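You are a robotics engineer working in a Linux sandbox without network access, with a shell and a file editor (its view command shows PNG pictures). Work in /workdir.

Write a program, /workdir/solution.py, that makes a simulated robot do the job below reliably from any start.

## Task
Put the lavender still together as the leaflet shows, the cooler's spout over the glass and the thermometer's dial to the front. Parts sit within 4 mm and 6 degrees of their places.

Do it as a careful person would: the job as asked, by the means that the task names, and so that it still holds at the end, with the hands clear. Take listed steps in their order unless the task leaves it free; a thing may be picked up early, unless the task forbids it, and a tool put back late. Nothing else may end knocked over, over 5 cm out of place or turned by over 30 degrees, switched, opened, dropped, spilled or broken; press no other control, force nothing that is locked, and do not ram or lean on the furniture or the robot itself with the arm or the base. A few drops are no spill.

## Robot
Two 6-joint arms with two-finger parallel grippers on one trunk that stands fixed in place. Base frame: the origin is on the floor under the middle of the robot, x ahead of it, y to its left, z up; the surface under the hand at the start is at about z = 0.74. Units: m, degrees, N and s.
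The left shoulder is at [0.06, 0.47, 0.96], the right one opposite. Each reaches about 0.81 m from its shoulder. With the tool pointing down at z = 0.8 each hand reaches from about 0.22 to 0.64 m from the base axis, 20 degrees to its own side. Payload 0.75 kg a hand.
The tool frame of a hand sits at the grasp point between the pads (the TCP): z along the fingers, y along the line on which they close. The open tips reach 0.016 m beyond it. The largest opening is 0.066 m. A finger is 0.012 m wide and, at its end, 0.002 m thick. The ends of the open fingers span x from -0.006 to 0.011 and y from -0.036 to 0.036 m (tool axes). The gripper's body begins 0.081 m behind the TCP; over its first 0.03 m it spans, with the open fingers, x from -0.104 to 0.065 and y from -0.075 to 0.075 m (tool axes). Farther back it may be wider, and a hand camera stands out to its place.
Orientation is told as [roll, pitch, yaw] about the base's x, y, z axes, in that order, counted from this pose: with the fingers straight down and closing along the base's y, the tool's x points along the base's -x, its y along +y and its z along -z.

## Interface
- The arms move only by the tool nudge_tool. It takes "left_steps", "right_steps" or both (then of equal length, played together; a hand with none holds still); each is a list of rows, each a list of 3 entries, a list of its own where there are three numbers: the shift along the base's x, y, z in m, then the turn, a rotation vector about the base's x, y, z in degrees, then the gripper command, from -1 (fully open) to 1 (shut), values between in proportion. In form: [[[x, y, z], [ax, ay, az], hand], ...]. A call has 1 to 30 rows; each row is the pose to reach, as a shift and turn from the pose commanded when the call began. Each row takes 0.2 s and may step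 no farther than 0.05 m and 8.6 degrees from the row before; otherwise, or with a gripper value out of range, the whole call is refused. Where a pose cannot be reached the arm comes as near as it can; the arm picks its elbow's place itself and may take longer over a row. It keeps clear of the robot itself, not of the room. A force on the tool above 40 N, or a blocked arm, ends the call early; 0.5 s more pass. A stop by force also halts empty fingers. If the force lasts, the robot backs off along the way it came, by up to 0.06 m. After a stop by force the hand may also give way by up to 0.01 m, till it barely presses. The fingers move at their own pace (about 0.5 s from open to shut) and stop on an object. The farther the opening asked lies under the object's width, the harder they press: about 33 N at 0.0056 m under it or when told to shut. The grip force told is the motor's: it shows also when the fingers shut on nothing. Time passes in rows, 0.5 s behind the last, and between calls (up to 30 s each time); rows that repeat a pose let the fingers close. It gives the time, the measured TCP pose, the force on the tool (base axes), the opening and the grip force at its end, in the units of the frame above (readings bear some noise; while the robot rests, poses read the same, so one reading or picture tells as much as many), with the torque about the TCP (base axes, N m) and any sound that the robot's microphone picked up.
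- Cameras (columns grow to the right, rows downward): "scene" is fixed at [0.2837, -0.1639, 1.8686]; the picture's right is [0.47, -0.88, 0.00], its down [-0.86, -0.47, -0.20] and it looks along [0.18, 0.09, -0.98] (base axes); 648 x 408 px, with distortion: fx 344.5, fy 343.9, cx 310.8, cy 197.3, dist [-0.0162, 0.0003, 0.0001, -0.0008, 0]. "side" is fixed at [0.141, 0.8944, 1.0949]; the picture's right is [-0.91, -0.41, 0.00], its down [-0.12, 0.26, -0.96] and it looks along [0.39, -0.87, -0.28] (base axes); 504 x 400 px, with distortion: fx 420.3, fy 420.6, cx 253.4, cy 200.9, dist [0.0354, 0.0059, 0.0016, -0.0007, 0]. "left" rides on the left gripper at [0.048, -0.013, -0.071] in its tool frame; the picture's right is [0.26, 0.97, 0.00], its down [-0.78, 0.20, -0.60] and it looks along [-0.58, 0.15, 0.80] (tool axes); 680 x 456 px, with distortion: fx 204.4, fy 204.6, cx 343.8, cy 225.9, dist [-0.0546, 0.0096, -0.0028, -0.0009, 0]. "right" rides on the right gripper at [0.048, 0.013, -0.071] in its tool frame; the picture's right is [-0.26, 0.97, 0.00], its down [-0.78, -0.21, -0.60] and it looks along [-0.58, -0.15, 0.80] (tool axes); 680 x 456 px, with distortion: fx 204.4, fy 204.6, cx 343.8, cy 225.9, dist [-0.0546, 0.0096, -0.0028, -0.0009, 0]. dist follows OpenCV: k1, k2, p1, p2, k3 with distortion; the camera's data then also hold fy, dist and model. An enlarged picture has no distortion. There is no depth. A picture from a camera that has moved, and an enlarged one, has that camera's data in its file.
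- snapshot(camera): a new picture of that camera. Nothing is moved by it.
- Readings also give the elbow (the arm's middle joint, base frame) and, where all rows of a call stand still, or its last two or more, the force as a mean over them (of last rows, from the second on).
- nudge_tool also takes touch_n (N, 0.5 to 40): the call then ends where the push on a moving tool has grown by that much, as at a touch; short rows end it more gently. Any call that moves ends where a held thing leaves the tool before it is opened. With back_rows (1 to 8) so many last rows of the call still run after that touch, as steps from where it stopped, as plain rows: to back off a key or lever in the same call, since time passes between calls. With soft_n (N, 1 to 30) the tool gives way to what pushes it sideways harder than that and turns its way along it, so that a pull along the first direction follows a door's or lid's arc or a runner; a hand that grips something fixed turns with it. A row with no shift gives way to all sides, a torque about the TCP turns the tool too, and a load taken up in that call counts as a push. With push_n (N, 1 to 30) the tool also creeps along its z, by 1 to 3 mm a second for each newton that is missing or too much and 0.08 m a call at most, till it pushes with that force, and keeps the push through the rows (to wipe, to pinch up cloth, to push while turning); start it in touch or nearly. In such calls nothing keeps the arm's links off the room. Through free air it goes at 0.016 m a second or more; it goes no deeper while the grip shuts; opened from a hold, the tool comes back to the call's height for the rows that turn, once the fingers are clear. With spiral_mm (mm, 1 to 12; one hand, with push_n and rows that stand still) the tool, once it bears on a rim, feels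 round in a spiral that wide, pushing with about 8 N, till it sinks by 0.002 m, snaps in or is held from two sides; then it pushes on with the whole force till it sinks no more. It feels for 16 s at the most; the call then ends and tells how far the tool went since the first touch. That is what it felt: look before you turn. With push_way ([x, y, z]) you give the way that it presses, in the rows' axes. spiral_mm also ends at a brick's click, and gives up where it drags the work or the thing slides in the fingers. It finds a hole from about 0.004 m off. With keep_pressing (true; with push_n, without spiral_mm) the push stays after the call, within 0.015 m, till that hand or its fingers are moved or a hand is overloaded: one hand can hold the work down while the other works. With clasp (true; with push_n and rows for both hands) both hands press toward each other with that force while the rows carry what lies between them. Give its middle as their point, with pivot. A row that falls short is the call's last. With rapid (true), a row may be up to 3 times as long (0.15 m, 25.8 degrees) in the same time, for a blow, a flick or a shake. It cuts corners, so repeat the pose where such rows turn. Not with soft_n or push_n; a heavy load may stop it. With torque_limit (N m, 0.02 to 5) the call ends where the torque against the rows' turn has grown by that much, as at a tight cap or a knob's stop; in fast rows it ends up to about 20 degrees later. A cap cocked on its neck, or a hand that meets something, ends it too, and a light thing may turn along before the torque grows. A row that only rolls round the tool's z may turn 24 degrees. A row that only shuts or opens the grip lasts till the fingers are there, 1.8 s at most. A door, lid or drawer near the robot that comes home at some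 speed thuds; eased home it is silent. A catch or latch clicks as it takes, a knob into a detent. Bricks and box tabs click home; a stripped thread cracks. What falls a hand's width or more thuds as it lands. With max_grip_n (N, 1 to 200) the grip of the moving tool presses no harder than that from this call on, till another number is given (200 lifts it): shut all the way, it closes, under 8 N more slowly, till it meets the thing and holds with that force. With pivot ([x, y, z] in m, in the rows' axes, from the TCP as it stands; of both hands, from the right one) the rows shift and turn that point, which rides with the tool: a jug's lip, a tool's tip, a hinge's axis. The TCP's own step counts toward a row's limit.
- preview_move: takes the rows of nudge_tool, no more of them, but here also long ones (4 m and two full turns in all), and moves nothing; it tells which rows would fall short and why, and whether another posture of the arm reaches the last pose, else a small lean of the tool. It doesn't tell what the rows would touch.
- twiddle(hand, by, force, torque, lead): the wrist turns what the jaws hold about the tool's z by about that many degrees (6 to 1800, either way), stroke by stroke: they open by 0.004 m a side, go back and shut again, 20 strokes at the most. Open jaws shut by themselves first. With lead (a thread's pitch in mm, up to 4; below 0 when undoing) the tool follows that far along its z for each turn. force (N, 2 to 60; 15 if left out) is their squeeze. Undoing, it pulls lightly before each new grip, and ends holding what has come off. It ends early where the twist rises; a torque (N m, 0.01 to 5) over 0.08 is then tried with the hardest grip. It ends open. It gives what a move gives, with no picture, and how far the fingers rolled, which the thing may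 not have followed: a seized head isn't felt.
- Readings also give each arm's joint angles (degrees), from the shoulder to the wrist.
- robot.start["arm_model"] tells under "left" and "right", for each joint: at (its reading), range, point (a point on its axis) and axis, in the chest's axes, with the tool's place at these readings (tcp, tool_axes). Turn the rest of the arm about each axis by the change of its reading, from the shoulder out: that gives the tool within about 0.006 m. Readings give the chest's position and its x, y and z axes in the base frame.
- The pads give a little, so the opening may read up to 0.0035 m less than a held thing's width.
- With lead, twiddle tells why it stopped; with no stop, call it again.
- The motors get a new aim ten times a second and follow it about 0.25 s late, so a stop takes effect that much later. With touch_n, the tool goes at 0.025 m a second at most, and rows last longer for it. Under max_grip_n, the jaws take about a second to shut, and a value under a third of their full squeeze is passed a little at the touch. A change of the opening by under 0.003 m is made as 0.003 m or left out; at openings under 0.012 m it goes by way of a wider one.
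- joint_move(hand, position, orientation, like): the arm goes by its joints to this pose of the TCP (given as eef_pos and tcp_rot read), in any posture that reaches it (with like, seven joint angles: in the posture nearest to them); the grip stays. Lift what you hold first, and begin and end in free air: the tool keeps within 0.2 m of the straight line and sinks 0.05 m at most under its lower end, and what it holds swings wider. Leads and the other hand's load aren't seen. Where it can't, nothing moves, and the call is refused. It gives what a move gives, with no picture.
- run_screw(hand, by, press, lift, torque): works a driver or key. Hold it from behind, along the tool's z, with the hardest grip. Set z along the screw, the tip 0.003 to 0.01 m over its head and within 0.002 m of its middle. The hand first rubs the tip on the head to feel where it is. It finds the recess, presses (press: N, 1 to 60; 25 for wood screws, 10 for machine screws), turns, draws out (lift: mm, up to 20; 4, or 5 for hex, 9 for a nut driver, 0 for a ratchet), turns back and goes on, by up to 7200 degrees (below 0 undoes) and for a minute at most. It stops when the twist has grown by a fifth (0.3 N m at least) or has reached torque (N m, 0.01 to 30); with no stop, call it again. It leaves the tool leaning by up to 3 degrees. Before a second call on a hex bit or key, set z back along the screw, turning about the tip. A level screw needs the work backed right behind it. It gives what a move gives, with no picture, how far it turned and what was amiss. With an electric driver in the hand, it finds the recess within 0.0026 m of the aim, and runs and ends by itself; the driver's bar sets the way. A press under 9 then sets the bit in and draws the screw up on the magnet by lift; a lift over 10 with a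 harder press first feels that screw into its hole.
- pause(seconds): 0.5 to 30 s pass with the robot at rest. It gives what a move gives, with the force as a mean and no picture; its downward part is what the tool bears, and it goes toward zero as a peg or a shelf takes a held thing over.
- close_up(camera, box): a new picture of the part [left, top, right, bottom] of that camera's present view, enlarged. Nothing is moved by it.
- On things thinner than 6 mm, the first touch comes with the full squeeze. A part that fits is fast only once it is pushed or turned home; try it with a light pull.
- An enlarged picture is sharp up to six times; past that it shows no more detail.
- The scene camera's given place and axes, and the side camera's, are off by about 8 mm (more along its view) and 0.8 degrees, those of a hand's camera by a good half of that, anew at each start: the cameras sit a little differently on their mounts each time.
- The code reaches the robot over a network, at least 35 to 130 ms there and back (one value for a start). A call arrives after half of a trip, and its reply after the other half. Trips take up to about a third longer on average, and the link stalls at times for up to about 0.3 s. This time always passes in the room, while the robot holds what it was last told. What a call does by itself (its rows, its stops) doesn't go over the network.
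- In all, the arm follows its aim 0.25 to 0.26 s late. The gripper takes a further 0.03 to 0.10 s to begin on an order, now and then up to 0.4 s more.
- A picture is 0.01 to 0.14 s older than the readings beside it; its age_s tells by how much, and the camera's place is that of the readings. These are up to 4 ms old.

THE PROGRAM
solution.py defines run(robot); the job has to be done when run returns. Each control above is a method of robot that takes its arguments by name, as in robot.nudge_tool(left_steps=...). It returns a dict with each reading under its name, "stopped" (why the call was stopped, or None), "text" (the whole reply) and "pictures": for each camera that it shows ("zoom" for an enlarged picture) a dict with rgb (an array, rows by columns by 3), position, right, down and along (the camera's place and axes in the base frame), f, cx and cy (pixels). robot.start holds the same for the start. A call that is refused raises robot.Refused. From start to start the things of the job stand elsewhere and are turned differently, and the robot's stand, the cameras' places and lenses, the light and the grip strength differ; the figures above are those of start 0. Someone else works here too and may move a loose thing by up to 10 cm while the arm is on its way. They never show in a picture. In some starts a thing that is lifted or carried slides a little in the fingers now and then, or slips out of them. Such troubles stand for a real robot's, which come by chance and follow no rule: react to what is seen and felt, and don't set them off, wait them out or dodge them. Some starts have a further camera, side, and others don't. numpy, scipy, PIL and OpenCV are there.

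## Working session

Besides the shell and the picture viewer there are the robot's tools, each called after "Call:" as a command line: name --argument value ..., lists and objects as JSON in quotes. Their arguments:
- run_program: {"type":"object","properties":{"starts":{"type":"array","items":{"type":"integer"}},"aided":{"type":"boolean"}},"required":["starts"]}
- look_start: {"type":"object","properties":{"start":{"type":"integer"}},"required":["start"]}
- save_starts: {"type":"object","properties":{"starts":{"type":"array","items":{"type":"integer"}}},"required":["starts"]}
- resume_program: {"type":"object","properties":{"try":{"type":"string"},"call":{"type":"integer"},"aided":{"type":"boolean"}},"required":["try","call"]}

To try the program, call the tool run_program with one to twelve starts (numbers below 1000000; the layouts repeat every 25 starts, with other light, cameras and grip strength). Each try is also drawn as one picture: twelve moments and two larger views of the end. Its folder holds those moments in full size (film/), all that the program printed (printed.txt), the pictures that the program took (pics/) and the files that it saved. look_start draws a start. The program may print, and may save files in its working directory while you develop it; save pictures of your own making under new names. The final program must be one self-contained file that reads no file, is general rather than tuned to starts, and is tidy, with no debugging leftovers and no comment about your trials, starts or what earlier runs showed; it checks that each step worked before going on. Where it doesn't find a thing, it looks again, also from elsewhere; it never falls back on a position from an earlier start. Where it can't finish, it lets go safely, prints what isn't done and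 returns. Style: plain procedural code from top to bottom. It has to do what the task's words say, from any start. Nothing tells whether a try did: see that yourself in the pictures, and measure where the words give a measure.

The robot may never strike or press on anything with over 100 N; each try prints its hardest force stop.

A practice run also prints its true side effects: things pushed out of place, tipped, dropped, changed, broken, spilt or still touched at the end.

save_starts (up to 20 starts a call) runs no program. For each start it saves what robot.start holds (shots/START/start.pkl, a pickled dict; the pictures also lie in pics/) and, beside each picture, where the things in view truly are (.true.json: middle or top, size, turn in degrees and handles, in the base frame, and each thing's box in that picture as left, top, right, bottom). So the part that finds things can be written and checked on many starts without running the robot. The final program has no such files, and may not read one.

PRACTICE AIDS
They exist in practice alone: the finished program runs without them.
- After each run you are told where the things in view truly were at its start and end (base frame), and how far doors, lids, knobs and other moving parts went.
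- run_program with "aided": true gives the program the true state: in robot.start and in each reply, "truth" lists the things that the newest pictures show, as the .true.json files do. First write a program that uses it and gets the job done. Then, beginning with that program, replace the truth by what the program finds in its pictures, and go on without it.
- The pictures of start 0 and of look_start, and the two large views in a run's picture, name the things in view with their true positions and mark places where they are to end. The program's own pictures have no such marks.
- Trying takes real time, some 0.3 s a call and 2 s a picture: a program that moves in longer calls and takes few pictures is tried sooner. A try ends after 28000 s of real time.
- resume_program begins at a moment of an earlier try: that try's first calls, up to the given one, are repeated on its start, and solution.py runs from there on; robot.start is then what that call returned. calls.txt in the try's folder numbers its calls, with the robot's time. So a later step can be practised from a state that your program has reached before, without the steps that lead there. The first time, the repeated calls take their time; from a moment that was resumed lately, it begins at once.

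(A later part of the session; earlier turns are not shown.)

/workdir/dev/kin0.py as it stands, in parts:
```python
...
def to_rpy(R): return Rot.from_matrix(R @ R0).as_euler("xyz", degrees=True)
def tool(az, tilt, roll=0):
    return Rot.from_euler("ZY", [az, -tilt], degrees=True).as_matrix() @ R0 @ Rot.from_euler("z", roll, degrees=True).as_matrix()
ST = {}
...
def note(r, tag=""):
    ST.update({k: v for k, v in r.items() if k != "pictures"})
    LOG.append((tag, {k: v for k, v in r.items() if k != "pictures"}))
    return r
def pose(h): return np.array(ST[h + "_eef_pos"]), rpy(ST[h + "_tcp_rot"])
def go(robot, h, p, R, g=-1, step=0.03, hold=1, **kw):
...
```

View /workdir/v/a.png

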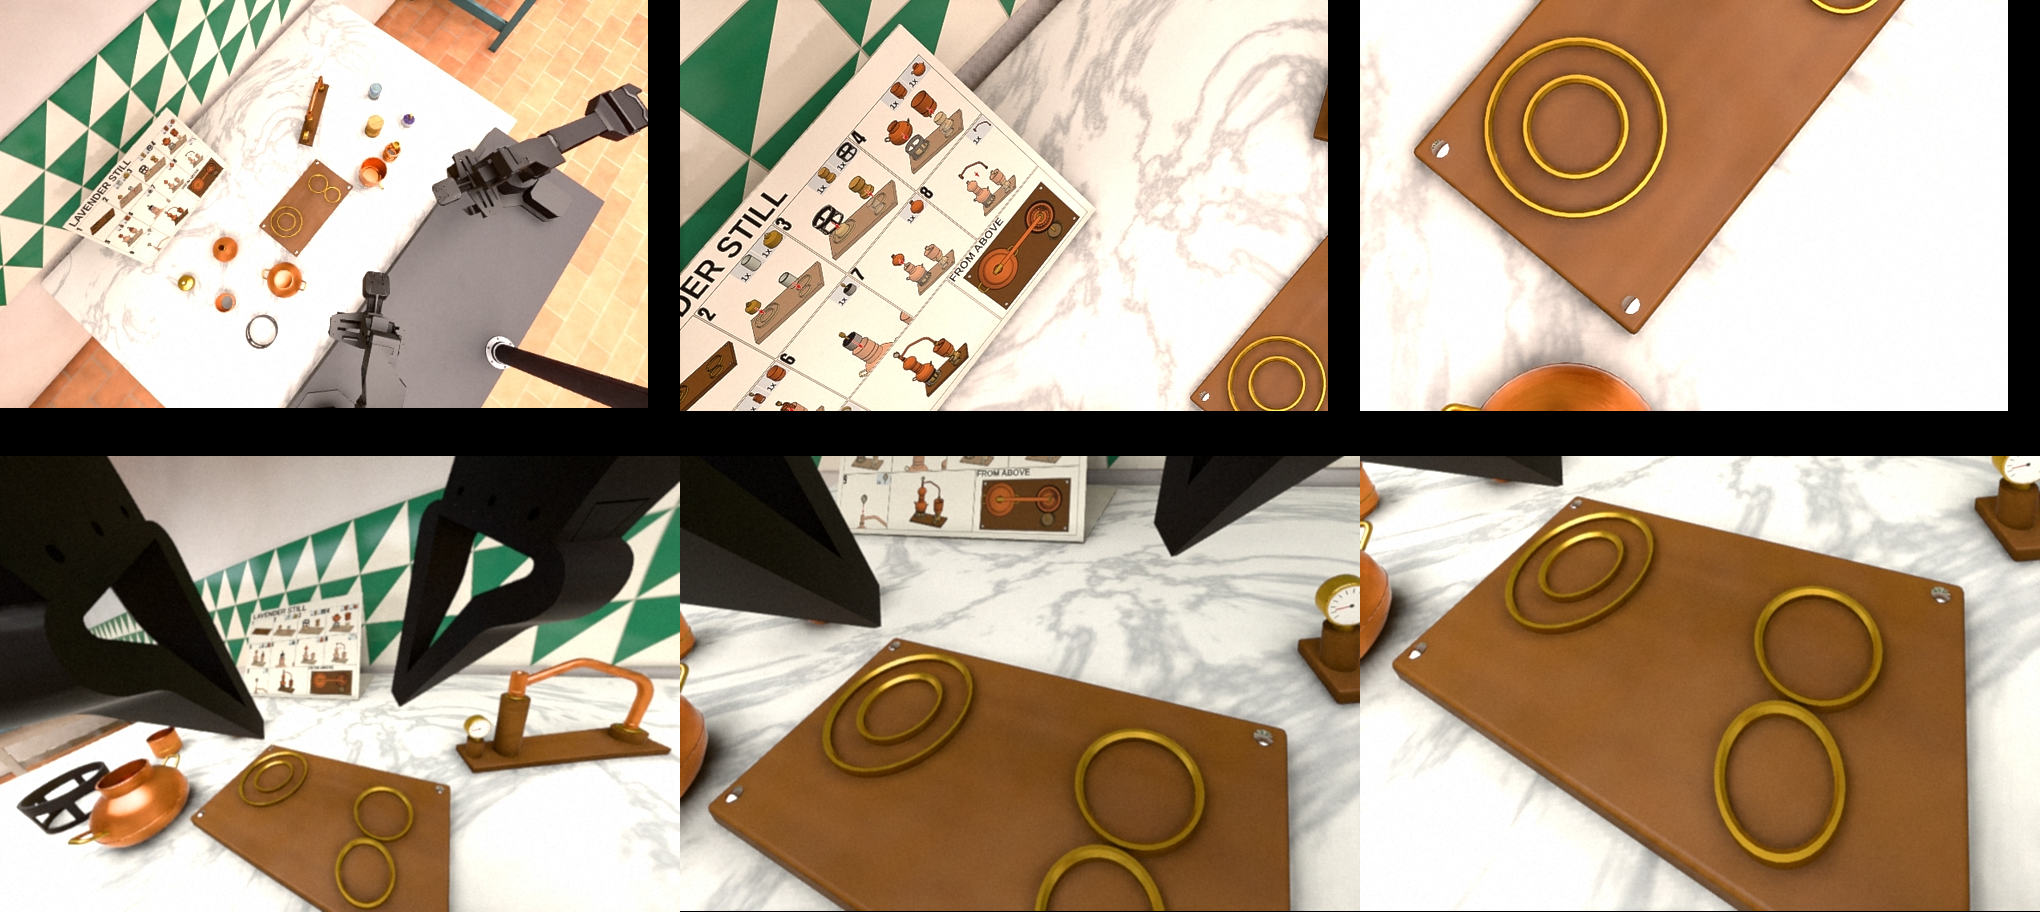

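```bash
cd /workdir; python3 -c "
import pickle,numpy as np
for s in range(25):
    P=pickle.load(open(f'shots/{s}/start.pkl','rb'))['pictures']['side']
    print(s,np.round(P['position'],2),np.round(P['along'],2),P['f'],end=' | ')
    if s%2: print()
"
cat dev/kin0.py > solution.py; cat >> solution.py <<'EOF'
def zoom_at(robot, cam, c, size):
    P = robot.snapshot(camera=cam)["pictures"][cam] if cam not in CAMS else CAMS[cam]
    CAMS[cam] = P
    d = np.array(c) - P["position"]
    z = d @ P["along"]
    x, y = d @ P["right"] / z, d @ P["down"] / z
    r2 = x * x + y * y
    k = 1 + P["dist"][0] * r2 + P["dist"][1] * r2 * r2
    u, v = P["cx"] + P["f"] * x * k, P["cy"] + P["f"] * y * k
    H, W = P["rgb"].shape[:2]
    s = max(P["f"] * size / z / 2, H / 12)
    b = [u - s * W / H, v - s, u + s * W / H, v + s]
    b = [int(max(0, b[0])), int(max(0, b[1])), int(min(W, b[2])), int(min(H, b[3]))]
    if z < 0 or b[2] - b[0] < 20 or b[3] - b[1] < 20: return None
    return robot.close_up(camera=cam, box=b)["pictures"]["zoom"]
CAMS = {}
def run(robot):
    note(robot.start)
    truth = {t["name"]: t for t in robot.start["truth"]}
    go(robot, "left", [0.15, 0.25, 1.15], tool(-70, 0))
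    go(robot, "right", [0.15, -0.25, 1.15], tool(70, 0))
    out = []
    for cam in ("side", "scene"):
        for n, t in truth.items():
            P = zoom_at(robot, cam, t["centre"], max(t["size"]) * 1.3)
            if P: out.append((cam, n, P))
    pickle.dump((truth, out), open("zooms.pkl", "wb"))
EOF
```

```text
0 [0.14 0.89 1.09] [ 0.39 -0.87 -0.28] 420.3 | 1 [-0.37  1.06  1.4 ] [ 0.63 -0.66 -0.4 ] 507.3 | 
2 [ 0.09 -1.24  1.23] [ 0.33  0.9  -0.3 ] 528.5 | 3 [ 0.27 -1.3   1.15] [ 0.21  0.95 -0.23] 528.5 | 
4 [ 0.15 -0.86  1.33] [ 0.39  0.76 -0.52] 434.6 | 5 [0.24 0.94 1.27] [ 0.36 -0.81 -0.45] 473.8 | 
6 [0.1  1.04 1.13] [ 0.49 -0.83 -0.26] 492.2 | 7 [0.33 0.93 1.22] [ 0.24 -0.87 -0.43] 469.7 | 
8 [0.18 1.71 1.44] [ 0.2  -0.92 -0.33] 528.5 | 9 [0.09 1.29 1.21] [ 0.36 -0.89 -0.27] 528.5 | 
10 [ 0.21 -0.9   1.1 ] [ 0.26  0.93 -0.27] 419.2 | 11 [0.11 1.2  1.27] [ 0.37 -0.87 -0.33] 528.5 | 
12 [0.05 1.16 1.23] [ 0.43 -0.85 -0.3 ] 528.5 | 13 [0.02 0.83 1.15] [ 0.55 -0.75 -0.36] 463.0 | 
14 [0.18 1.35 1.18] [ 0.27 -0.93 -0.24] 528.5 | 15 [ 0.01 -0.86  1.16] [ 0.55  0.76 -0.34] 481.8 | 
16 [0.14 1.25 1.38] [ 0.31 -0.85 -0.42] 528.5 | 17 [0.14 0.9  1.23] [ 0.38 -0.82 -0.42] 390.1 | 
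18 [0.06 1.27 1.38] [ 0.4  -0.83 -0.39] 528.5 | 19 [ 0.03 -0.85  1.16] [ 0.54  0.78 -0.3 ] 476.4 | 
20 [-0.57  1.84  1.78] [ 0.48 -0.78 -0.4 ] 528.5 | 21 [ 0.14 -0.89  1.23] [ 0.42  0.8  -0.42] 503.6 | 
22 [0.39 1.02 1.18] [ 0.18 -0.92 -0.34] 430.0 | 23 [0.2  0.91 1.28] [ 0.34 -0.83 -0.45] 406.1 | 
24 [0.24 0.99 1.25] [ 0.29 -0.86 -0.41] 408.2 | 
```

```bash
cd /workdir; python3 - <<'EOF'
s=open('solution.py').read()
s=s.replace('''    pickle.dump((truth, out)''','''    for h, sy in (("left", 0.47), ("right", -0.47)):
        for n, t in truth.items():
            c = np.array(t["centre"])
            if c[1] * sy < 0 or n == "pipe rest": continue
            az = np.degrees(np.arctan2(c[1] - sy, c[0] - 0.06))
            d = np.array([np.cos(np.radians(az)), np.sin(np.radians(az)), 0])
            p = c - 0.05 * d; p[2] = 0.93
            if n in ("dial thermometer", "swan neck pipe"):
                az = t["yaw"] + 90
                d = np.array([np.cos(np.radians(az)), np.sin(np.radians(az)), 0])
                p = c - 0.13 * d; p[2] = 0.92
            go(robot, h, p, tool(az, 20), hold=3)
            CAMS.pop(h, None)
            P = zoom_at(robot, h, t["centre"], max(t["size"]) * 1.5)
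            if P: out.append((h, n, P))
        go(robot, h, [0.15, sy / 2, 1.15], tool(-70 * np.sign(sy), 0))
    pickle.dump((truth, out)''')
open('solution.py','w').write(s)
EOF
```

```text
(no output)
```

Call:
run_program --starts '[0,10]' --aided true

```text
start 0: the program ran to its end; ended at 52 s after 66 calls; force stops 0; side effects: none; picture: runs/006_start0/film.png
truly, at the start (base frame, m): spirit burner middle [0.653, 0.38, 0.761], turned -104.0 degrees; stove ring middle [0.402, 0.441, 0.769], turned -100.0 degrees; still pot middle [0.421, 0.23, 0.784], turned 3.0 degrees; still column middle [0.548, 0.336, 0.765], turned -92.0 degrees; lavender sieve middle [0.439, -0.481, 0.771], turned -122.0 degrees; onion dome middle [0.619, 0.237, 0.783], turned -111.0 degrees; catch glass middle [0.573, -0.422, 0.766], turned -92.0 degrees; cooler pedestal middle [0.454, -0.355, 0.777], turned -90.0 degrees; cooler bucket middle [0.485, -0.253, 0.782], turned -93.0 degrees; cooling coil middle [0.375, -0.304, 0.792], turned -88.0 degrees; swan neck pipe middle [0.668, -0.373, 0.821], turned -98.0 degrees; dial thermometer middle [0.687, -0.243, 0.788], turned -98.0 degrees
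truly, at the end (base frame, m): spirit burner middle [0.653, 0.38, 0.761], turned -104.0 degrees; stove ring middle [0.402, 0.441, 0.769], turned -100.0 degrees; still pot middle [0.421, 0.23, 0.784], turned 3.0 degrees; still column middle [0.548, 0.336, 0.765], turned -92.0 degrees; lavender sieve middle [0.439, -0.481, 0.771], turned -122.0 degrees; onion dome middle [0.619, 0.237, 0.783], turned -111.0 degrees; catch glass middle [0.573, -0.422, 0.766], turned -92.0 degrees; cooler pedestal middle [0.454, -0.355, 0.777], turned -90.0 degrees; cooler bucket middle [0.485, -0.253, 0.782], turned -93.0 degrees; cooling coil middle [0.375, -0.304, 0.792], turned -88.0 degrees; swan neck pipe middle [0.668, -0.373, 0.821], turned -98.0 degrees; dial thermometer middle [0.687, -0.243, 0.788], turned -98.0 degrees

start 10: the program ran to its end; ended at 51 s after 68 calls; force stops 0; side effects: none; picture: runs/006_start10/film.png
truly, at the start (base frame, m): spirit burner middle [0.678, 0.329, 0.761], turned -108.0 degrees; stove ring middle [0.396, 0.414, 0.769], turned -85.0 degrees; still pot middle [0.388, 0.243, 0.784], turned 15.0 degrees; still column middle [0.552, 0.391, 0.765], turned -75.0 degrees; lavender sieve middle [0.452, -0.377, 0.771], turned -77.0 degrees; onion dome middle [0.562, 0.28, 0.783], turned -66.0 degrees; catch glass middle [0.578, -0.425, 0.766], turned -97.0 degrees; cooler pedestal middle [0.583, -0.304, 0.777], turned -122.0 degrees; cooler bucket middle [0.412, -0.24, 0.782], turned -110.0 degrees; cooling coil middle [0.36, -0.353, 0.792], turned -64.0 degrees; swan neck pipe middle [0.683, -0.255, 0.821], turned -94.0 degrees; dial thermometer middle [0.692, -0.124, 0.788], turned -94.0 degrees; pipe rest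 middle [0.684, -0.238, 0.79], turned -94.0 degrees
truly, at the end (base frame, m): spirit burner middle [0.678, 0.329, 0.761], turned -108.0 degrees; stove ring middle [0.396, 0.414, 0.769], turned -85.0 degrees; still pot middle [0.388, 0.243, 0.784], turned 15.0 degrees; still column middle [0.552, 0.391, 0.765], turned -75.0 degrees; lavender sieve middle [0.452, -0.377, 0.771], turned -77.0 degrees; onion dome middle [0.562, 0.28, 0.783], turned -66.0 degrees; catch glass middle [0.578, -0.425, 0.766], turned -97.0 degrees; cooler pedestal middle [0.583, -0.304, 0.777], turned -122.0 degrees; cooler bucket middle [0.412, -0.24, 0.782], turned -110.0 degrees; cooling coil middle [0.36, -0.353, 0.792], turned -64.0 degrees; swan neck pipe middle [0.683, -0.255, 0.821], turned -94.0 degrees; dial thermometer middle [0.692, -0.124, 0.788], turned -94.0 degrees
```

```bash
cd /workdir; ls runs/006_start0; python3 -c "
import cv2,numpy as np,pickle
t0,o0=pickle.load(open('runs/006_start0/zooms.pkl','rb'));t1,o1=pickle.load(open('runs/006_start10/zooms.pkl','rb'))
def pad(a,h=400,w=500):
    o=np.zeros((h,w,3),np.uint8);a=a[:h,:w];o[:a.shape[0],:a.shape[1]]=a;return o
I=[pad(P['rgb'][...,::-1]) for c,n,P in o0 if c=='side' and t0[n]['centre'][1]>0]+[pad(P['rgb'][...,::-1]) for c,n,P in o1 if c=='side' and t1[n]['centre'][1]<0 and n!='pipe rest']
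cv2.imwrite('v/a.png',np.vstack([np.hstack(I[i:i+4]) for i in range(0,12,4)]))
I=[pad(P['rgb'][::-1,::-1,::-1][20:,90:],420) for c,n,P in o0 if c in('left','right') and n!='pipe rest']
cv2.imwrite('v/b.png',np.vstack([np.hstack(I[i:i+4]) for i in range(0,12,4)]))
"
```

```text
calls.txt
film
film.png
pics
printed.txt
solution.py
zooms.pkl
```

View /workdir/v/a.png

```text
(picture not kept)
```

View /workdir/v/b.png

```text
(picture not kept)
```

```bash
cd /workdir
cat > dev/kin1.py <<'EOF'
def rz(a): c, s = np.cos(a), np.sin(a); return np.array([[c, -s, 0], [s, c, 0], [0, 0, 1]])
def ry(a): c, s = np.cos(a), np.sin(a); return np.array([[c, 0, s], [0, 1, 0], [-s, 0, c]])
SH = {"left": np.array([0.06, 0.47, 0.96]), "right": np.array([0.06, -0.47, 0.96])}
LT = 0.1997
def fk(h, q):
    A = rz(q[0]); B = A @ ry(q[1] + q[2]); R = B @ rz(q[3]) @ ry(q[4]) @ rz(q[5])
    return SH[h] + A @ ry(q[1]) @ [0.06, 0, 0.3] + B[:, 2] * 0.3 + R[:, 2] * LT, R
def ik(h, p, R):
    w = p - R[:, 2] * LT - SH[h]
    d = np.linalg.norm(w); a = np.hypot(0.06, 0.3)
    q1 = np.arctan2(w[1], w[0])
    lean = np.arctan2(np.hypot(w[0], w[1]), w[2])
    up = lean - np.arccos((a * a + d * d - 0.09) / (2 * a * d))
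    fo = lean + np.arccos((0.09 + d * d - a * a) / (0.6 * d))
    q2 = up - np.arctan2(0.06, 0.3)
    M = (rz(q1) @ ry(fo)).T @ R
    return np.array([q1, q2, fo - q2, np.arctan2(M[1, 2], M[0, 2]), np.arccos(M[2, 2]), np.arctan2(M[2, 1], -M[2, 0])])
def qread(h, r=None):
    a = np.radians(np.array((r or ST)[h + "_joint angles"]))[[0, 1, 3, 4, 5, 6]]
    return a * ([1] * 6 if h == "right" else [-1, 1, 1, -1, 1, -1])
CMD = {}
def jump(robot, h, p, R):
    CMD[h] = (np.array(p), R)
    return note(robot.joint_move(hand=h, position=list(map(float, p)), orientation=to_rpy(R).tolist()), "jump")
def play(robot, h, poses, g=-1, **kw):
    p0, Ra = CMD[h]
    rows = [[(p - p0).tolist(), Rot.from_matrix(R @ Ra.T).as_rotvec(degrees=True).tolist(), g] for p, R in poses]
    CMD[h] = poses[-1]
    return note(robot.nudge_tool(**{h + "_steps": rows}, **kw), "play")
def line(a, b, step=0.03, n=1):
    d = b[0] - a[0]; w = Rot.from_matrix(b[1] @ a[1].T).as_rotvec()
    n = int(max(n, np.ceil(np.linalg.norm(d) / step), np.ceil(np.linalg.norm(w) / 0.13)))
    return [(a[0] + d * (i + 1) / n, Rot.from_rotvec(w * (i + 1) / n).as_matrix() @ a[1]) for i in range(n)]
EOF
cat dev/kin0.py dev/kin1.py > solution.py; cat >> solution.py <<'EOF'
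np.set_printoptions(suppress=True, precision=2, linewidth=200)
def show(tag, h, ref=None):
    qc = ik(h, *CMD[h]); q = ik(h, *pose(h))
    print(tag, ST["t"], "q-qc", np.degrees(q - qc), "q-ref", np.degrees(q - (qc if ref is None else ref)), "p", (pose(h)[0] - fk(h, qc if ref is None else ref)[0]) * 1000, ST[h + "_contact_force"])
def run(robot):
    note(robot.start)
    h = "right"
    print("fk check", fk(h, qread(h))[0] - pose(h)[0], np.degrees(ik(h, *pose(h)) - qread(h)))
    print("fk check", fk("left", qread("left"))[0] - pose("left")[0], np.degrees(ik("left", *pose("left")) - qread("left")))
    jump(robot, h, [0.45, -0.15, 0.95], tool(40, 30)); show("jump", h)
    for s in (0.5, 0.5, 1, 2, 4, 8):
        note(robot.pause(seconds=s)); show("pause", h)
    play(robot, h, line(CMD[h], (np.array([0.52, -0.08, 0.9]), tool(40, 35)))); show("line", h)
    for s in (0.5, 0.5, 1, 2, 4, 8):
        note(robot.pause(seconds=s)); show("pause", h)
    t = time.process_time()
    play(robot, h, line(CMD[h], (np.array([0.52, -0.08, 0.95]), tool(40, 35)))); show("up", h)
    time.sleep(3); note(robot.pause(seconds=0.5)); show("slept", h)
    play(robot, h, [CMD[h]] * 10); show("hold rows", h)
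    play(robot, h, [CMD[h]] * 10); show("hold rows", h)
    play(robot, h, line(CMD[h], (np.array([0.52, -0.08, 0.92]), tool(40, 35)), 0.003)); show("slow down", h)
    note(robot.pause(seconds=2)); show("pause", h)
    q0 = ik(h, *CMD[h])
    for k in [1, 2, 3, 4, 5, 6, 5, 4, 3, 2, 1, 0, -1, -2, -3]:
        play(robot, h, [fk(h, q0 + np.radians([.15, .15, .15, .4, .4, .4]) * k)] * 2); show("stair %d" % k, h, q0)
EOF
```

```text
(no output)
```

Call:
run_program --starts '[0]'

```text
start 0: the program ran to its end; ended at 73 s after 35 calls; force stops 0; side effects: none; picture: runs/007_start0/film.png
truly, at the start (base frame, m): spirit burner middle [0.653, 0.38, 0.761], turned -104.0 degrees; stove ring middle [0.402, 0.441, 0.769], turned -100.0 degrees; still pot middle [0.421, 0.23, 0.784], turned 3.0 degrees; still column middle [0.548, 0.336, 0.765], turned -92.0 degrees; lavender sieve middle [0.439, -0.481, 0.771], turned -122.0 degrees; onion dome middle [0.619, 0.237, 0.783], turned -111.0 degrees; catch glass middle [0.573, -0.422, 0.766], turned -92.0 degrees; cooler pedestal middle [0.454, -0.355, 0.777], turned -90.0 degrees; cooler bucket middle [0.485, -0.253, 0.782], turned -93.0 degrees; cooling coil middle [0.375, -0.304, 0.792], turned -88.0 degrees; swan neck pipe middle [0.668, -0.373, 0.821], turned -98.0 degrees; dial thermometer middle [0.687, -0.243, 0.788], turned -98.0 degrees
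truly, at the end (base frame, m): spirit burner middle [0.653, 0.38, 0.761], turned -104.0 degrees; stove ring middle [0.402, 0.441, 0.769], turned -100.0 degrees; still pot middle [0.421, 0.23, 0.784], turned 3.0 degrees; still column middle [0.548, 0.336, 0.765], turned -92.0 degrees; lavender sieve middle [0.439, -0.481, 0.771], turned -122.0 degrees; onion dome middle [0.619, 0.237, 0.783], turned -111.0 degrees; catch glass middle [0.573, -0.422, 0.766], turned -92.0 degrees; cooler pedestal middle [0.454, -0.355, 0.777], turned -90.0 degrees; cooler bucket middle [0.485, -0.253, 0.782], turned -93.0 degrees; cooling coil middle [0.375, -0.304, 0.792], turned -88.0 degrees; swan neck pipe middle [0.668, -0.373, 0.821], turned -98.0 degrees; dial thermometer middle [0.687, -0.243, 0.788], turned -98.0 degrees; pipe rest middle [0.67, -0.355, 0.79], turned -98.0 degrees
1  1.64  0.87 -0.11  0.19 -0.08] p [ -2.9  -4.3 -23.6] [1.5, 1.3, -4.5]
hold rows 52.9 q-qc [-0.13  1.54  0.84 -0.18  0.22  0.04] q-ref [-0.13  1.54  0.84 -0.18  0.22  0.04] p [ -2.6  -4.5 -22.4] [2.5, 1.4, -4.2]
slow down 55.5 q-qc [-0.13  0.57 -0.51  0.05  0.85 -0.06] q-ref [-0.13  0.57 -0.51  0.05  0.85 -0.06] p [ 0.5 -1.3 -4.1] [1.3, 0.2, 3.3]
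pause 58.1 q-qc [-0.09  0.57 -0.39 -0.17  0.83  0.14] q-ref [-0.09  0.57 -0.39 -0.17  0.83  0.14] p [ 0.1 -1.6 -4.9] [1.4, 1.3, 3.6]
stair 1 59.1 q-qc [-0.24  0.64 -0.26 -0.09  0.42 -0.3 ] q-ref [-0.09  0.79 -0.11  0.31  0.82  0.1 ] p [-1.7 -1.8 -9.1] [-1.7, -1.3, 1.6]
stair 2 60.1 q-qc [-0.22  0.48 -0.19 -0.45  0.29  0.16] q-ref [0.08 0.78 0.11 0.35 1.09 0.96] p [ -4.3  -1.6 -11.1] [2.1, 1.3, 2.5]
stair 3 61.1 q-qc [-0.2   0.36  0.29 -0.4  -0.18 -0.2 ] q-ref [0.25 0.81 0.74 0.8  1.02 1.  ] p [ -8.2  -1.4 -15.5] [2.2, 1.7, 2.3]
stair 4 62.1 q-qc [-0.38  0.5   0.12  0.09  0.4  -0.44] q-ref [0.22 1.1  0.72 1.69 2.   1.16] p [-11.6  -2.2 -20.2] [-4.9, -3.1, 0.6]
stair 5 63.2 q-qc [-0.21  0.4   0.28 -0.07 -0.1  -0.06] q-ref [0.54 1.15 1.03 1.93 1.9  1.94] p [-15.   -0.2 -22.5] [-1.4, -0.7, 2.5]
stair 6 64.2 q-qc [-0.24  0.59  0.11  0.    0.15 -0.51] q-ref [0.66 1.49 1.01 2.4  2.55 1.89] p [-18.2   0.1 -27. ] [-3.3, -3.9, 0.5]
stair 5 65.2 q-qc [-0.07  0.76  0.2  -0.03  0.5   0.15] q-ref [0.68 1.51 0.95 1.97 2.5  2.15] p [-17.4  -0.2 -26.8] [-1.7, -1.6, 1.4]
stair 4 66.2 q-qc [-0.06  0.89  0.43  0.22  0.49 -0.24] q-ref [0.54 1.49 1.03 1.82 2.09 1.36] p [-15.6  -1.  -26.4] [-2.2, -1.6, 0.5]
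stair 3 67.2 q-qc [ 0.08  1.06  0.54 -0.06  0.35  0.15] q-ref [0.53 1.51 0.99 1.14 1.55 1.35] p [-13.2  -1.  -25.4] [0.8, 1.8, -0.1]
stair 2 68.3 q-qc [ 0.17  1.2   0.65 -0.13  0.42  0.52] q-ref [0.47 1.5  0.95 0.67 1.22 1.32] p [-11.3  -1.4 -24.4] [1.3, 2.2, -1.2]
stair 1 69.3 q-qc [0.13 1.37 0.76 0.28 0.26 0.06] q-ref [0.28 1.52 0.91 0.68 0.66 0.46] p [ -8.6  -1.7 -23.3] [-0.6, -1.0, -3.1]
stair 0 70.4 q-qc [ 0.2   1.5   0.86 -0.33  0.25  0.45] q-ref [ 0.2   1.5   0.86 -0.33  0.25  0.45] p [ -5.6  -2.9 -22. ] [-1.1, -0.4, -3.7]
stair -1 71.4 q-qc [0.18 1.67 0.52 0.19 0.61 0.01] q-ref [ 0.03  1.52  0.37 -0.21  0.21 -0.39] p [ -2.7  -2.5 -18.9] [-1.6, -2.4, -5.1]
stair -2 72.4 q-qc [ 0.17  1.78  0.65 -0.1   0.36  0.52] q-ref [-0.13  1.48  0.35 -0.9  -0.44 -0.28] p [  0.8  -3.5 -17.1] [2.6, 1.4, -3.4]
stair -3 73.4 q-qc [0.13 1.89 0.8  0.31 0.38 0.02] q-ref [-0.32  1.44  0.35 -0.89 -0.82 -1.18] p [  2.9  -4.2 -15.9] [0.5, 0.8, -4.3]
```

```bash
cd /workdir; cat $(ls -d runs/*/ | tail -n 1)printed.txt | head -24
```

```text
fk check [0. 0. 0.] [ 0.01 -0.11  0.19 -0.07 -0.13  0.01]
fk check [ 0. -0. -0.] [ 0.   -0.1   0.1   0.05 -0.01 -0.09]
jump 1.8 q-qc [ 0.08  0.22  0.1  -0.17  0.18 -0.06] q-ref [ 0.08  0.22  0.1  -0.17  0.18 -0.06] p [-1.1 -0.4 -2.9] [0.8, 1.9, 3.3]
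pause 2.9 q-qc [ 0.04  0.23  0.15  0.03  0.12 -0.25] q-ref [ 0.04  0.23  0.15  0.03  0.12 -0.25] p [-1.2 -0.4 -3.2] [-0.3, 1.1, 4.0]
pause 4.0 q-qc [ 0.04  0.21  0.26  0.04  0.03 -0.26] q-ref [ 0.04  0.21  0.26  0.04  0.03 -0.26] p [-1.4 -0.6 -3.6] [0.9, 0.5, 2.6]
pause 5.6 q-qc [ 0.05  0.24  0.26 -0.06  0.1  -0.09] q-ref [ 0.05  0.24  0.26 -0.06  0.1  -0.09] p [-1.5 -0.8 -4. ] [-0.6, 0.5, 2.3]
pause 8.2 q-qc [ 0.04  0.27  0.34 -0.05 -0.01 -0.11] q-ref [ 0.04  0.27  0.34 -0.05 -0.01 -0.11] p [-1.5 -0.9 -4.6] [0.4, 0.4, 1.2]
pause 12.8 q-qc [ 0.05  0.32  0.42 -0.05 -0.04 -0.1 ] q-ref [ 0.05  0.32  0.42 -0.05 -0.04 -0.1 ] p [-1.8 -1.1 -5.5] [-0.3, -1.1, 2.1]
pause 21.4 q-qc [ 0.04  0.38  0.5  -0.05 -0.08 -0.1 ] q-ref [ 0.04  0.38  0.5  -0.05 -0.08 -0.1 ] p [-2.  -1.3 -6.5] [-2.3, -1.4, 0.8]
line 22.9 q-qc [-0.23  0.29  0.7   0.16  0.8  -0.24] q-ref [-0.23  0.29  0.7   0.16  0.8  -0.24] p [-3.3 -5.6 -9.4] [-7.3, -6.9, 2.0]
pause 23.9 q-qc [-0.16  0.44  0.43 -0.1   0.84  0.03] q-ref [-0.16  0.44  0.43 -0.1   0.84  0.03] p [-2.6 -4.7 -9.1] [-7.6, -7.2, 1.0]
pause 25.1 q-qc [-0.16  0.42  0.48 -0.1   0.7   0.04] q-ref [-0.16  0.42  0.48 -0.1   0.7   0.04] p [-2.5 -4.6 -9. ] [-6.3, -6.1, 1.0]
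pause 26.7 q-qc [-0.15  0.47  0.36 -0.11  0.77  0.05] q-ref [-0.15  0.47  0.36 -0.11  0.77  0.05] p [-2.3 -4.3 -8.9] [-5.4, -5.8, 1.0]
pause 29.3 q-qc [-0.16  0.43  0.37 -0.11  0.7   0.05] q-ref [-0.16  0.43  0.37 -0.11  0.7   0.05] p [-2.1 -4.2 -8.4] [-5.3, -5.6, 0.9]
pause 33.9 q-qc [-0.13  0.5   0.22 -0.13  0.77  0.08] q-ref [-0.13  0.5   0.22 -0.13  0.77  0.08] p [-1.9 -3.8 -8.3] [-3.9, -3.5, 1.3]
pause 42.5 q-qc [-0.12  0.62  0.07 -0.04  0.81 -0.06] q-ref [-0.12  0.62  0.07 -0.04  0.81 -0.06] p [-1.7 -3.2 -8.6] [-1.7, -2.5, 0.9]
up 43.5 q-qc [-0.09  1.81  1.15 -0.13  0.04 -0.06] q-ref [-0.09  1.81  1.15 -0.13  0.04 -0.06] p [ -3.7  -4.8 -27. ] [0.0, 0.7, -4.6]
slept 47.6 q-qc [-0.11  1.66  1.02 -0.12  0.12 -0.08] q-ref [-0.11  1.66  1.02 -0.12  0.12 -0.08] p [ -3.3  -4.6 -24.7] [0.6, 1.7, -4.5]
hold rows 50.2 q-qc [-0.11  1.64  0.87 -0.11  0.19 -0.08] q-ref [-0.11  1.64  0.87 -0.11  0.19 -0.08] p [ -2.9  -4.3 -23.6] [1.5, 1.3, -4.5]
hold rows 52.9 q-qc [-0.13  1.54  0.84 -0.18  0.22  0.04] q-ref [-0.13  1.54  0.84 -0.18  0.22  0.04] p [ -2.6  -4.5 -22.4] [2.5, 1.4, -4.2]
slow down 55.5 q-qc [-0.13  0.57 -0.51  0.05  0.85 -0.06] q-ref [-0.13  0.57 -0.51  0.05  0.85 -0.06] p [ 0.5 -1.3 -4.1] [1.3, 0.2, 3.3]
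pause 58.1 q-qc [-0.09  0.57 -0.39 -0.17  0.83  0.14] q-ref [-0.09  0.57 -0.39 -0.17  0.83  0.14] p [ 0.1 -1.6 -4.9] [1.4, 1.3, 3.6]
stair 1 59.1 q-qc [-0.24  0.64 -0.26 -0.09  0.42 -0.3 ] q-ref [-0.09  0.79 -0.11  0.31  0.82  0.1 ] p [-1.7 -1.8 -9.1] [-1.7, -1.3, 1.6]
stair 2 60.1 q-qc [-0.22  0.48 -0.19 -0.45  0.29  0.16] q-ref [0.08 0.78 0.11 0.35 1.09 0.96] p [ -4.3  -1.6 -11.1] [2.1, 1.3, 2.5]
```

```bash
cd /workdir
cat > dev/collect.py <<'EOF'
def box_at(P, c, size):
    d = np.array(c) - P["position"]
    z = d @ P["along"]
    if z < 0.03: return None
    x, y = d @ P["right"] / z, d @ P["down"] / z
    r2 = x * x + y * y
    if r2 > 2.5: return None
    k = 1 + P["dist"][0] * r2 + P["dist"][1] * r2 * r2
    u, v = P["cx"] + P["f"] * x * k, P["cy"] + P["f"] * y * k
    H, W = P["rgb"].shape[:2]
    if not (10 < u < W - 10 and 10 < v < H - 10): return None
    s = max(P["f"] * size / z / 2, H / 12)
    b = [u - s * W / H, v - s, u + s * W / H, v + s]
    return [int(max(0, b[0])), int(max(0, b[1])), int(min(W, b[2])), int(min(H, b[3]))]
OUT = []
def shoot(robot, cam, things=(), tag=""):
    note(robot.pause(seconds=0.5))
    P = robot.snapshot(camera=cam)["pictures"][cam]
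    rec = dict(cam=cam, st=dict(ST), cmd=dict(CMD), pics=[("full", P)], tag=tag)
    for n, c, size in things:
        b = box_at(P, c, size)
        if b: rec["pics"].append((n, robot.close_up(camera=cam, box=b)["pictures"]["zoom"]))
    OUT.append(rec)
def goto(robot, h, p, R):
    L = line(CMD[h], (np.array(p), R))
    for i in range(0, len(L), 28): play(robot, h, L[i:i + 28])
def run(robot):
    note(robot.start)
    truth = {t["name"]: t for t in robot.start["truth"]}
    allt = [(n, t["centre"], max(t["size"]) * 1.5) for n, t in truth.items() if n != "pipe rest"]
    park = {"left": ([0.15, 0.25, 1.15], tool(-70, 0)), "right": ([0.15, -0.25, 1.15], tool(70, 0))}
    for h in park: jump(robot, h, *park[h])
    B = ("board", [0.52, 0, 0.75], 0.36)
    shoot(robot, "scene", [B, ("l", [0.52, 0.35, 0.75], 0.42), ("r", [0.48, -0.35, 0.75], 0.42), ("p", [0.7, -0.27, 0.78], 0.3)])
    shoot(robot, "side", [B] + allt)
    rng = np.random.default_rng(int(truth["still pot"]["centre"][0] * 1e4))
    for h, s in (("left", 1), ("right", -1)):
        k = 0
        while k < 24:
            p = np.array([rng.uniform(0.3, 0.62), s * rng.uniform(-0.1, 0.42), rng.uniform(0.93, 1.08)])
            tilt = rng.uniform(0, 65)
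            az = np.degrees(np.arctan2(p[1] - SH[h][1], p[0] - 0.06)) + rng.uniform(-40, 40)
            R = tool(az, tilt)
            with np.errstate(invalid="ignore"): q = np.degrees(ik(h, p, R))
            if not np.isfinite(q).all() or q[1] > 65 or q[2] < 25 or not 20 < q[4] < 120 or abs(q[3]) > 100: continue
            goto(robot, h, p, R)
            shoot(robot, h, [B], "rand")
            k += 1
        goto(robot, h, [0.45, s * 0.05, 0.98], tool(-s * 50, 40))
        for x, az in ((0.44, 65), (0.54, 75)):
            goto(robot, h, [x, s * 0.03, 0.93], tool(-s * az, 55))
            goto(robot, h, [x, s * 0.03, 0.85], tool(-s * az, 55))
            shoot(robot, h, [t for t in allt if t[1][1] * s < 0], "low")
            goto(robot, h, [x, s * 0.03, 0.95], tool(-s * az, 55))
        goto(robot, h, [0.48, 0, 0.9], tool(-s * 20, 35))
        shoot(robot, h, [B] + [t for t in allt if "pipe" in t[0] or "dial" in t[0]], "front")
        goto(robot, h, [0.4, s * 0.1, 1.0], tool(-s * 40, 10))
        for g in (-1, -0.5, 0, 0.5, 1):
            play(robot, h, [CMD[h]] * 4, g)
            shoot(robot, h, [], "fingers")
        goto(robot, h, *park[h])
    pickle.dump((truth, OUT), open("data.pkl", "wb"))
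EOF
cat dev/kin0.py dev/kin1.py dev/collect.py > solution.py
```

```text
(no output)
```

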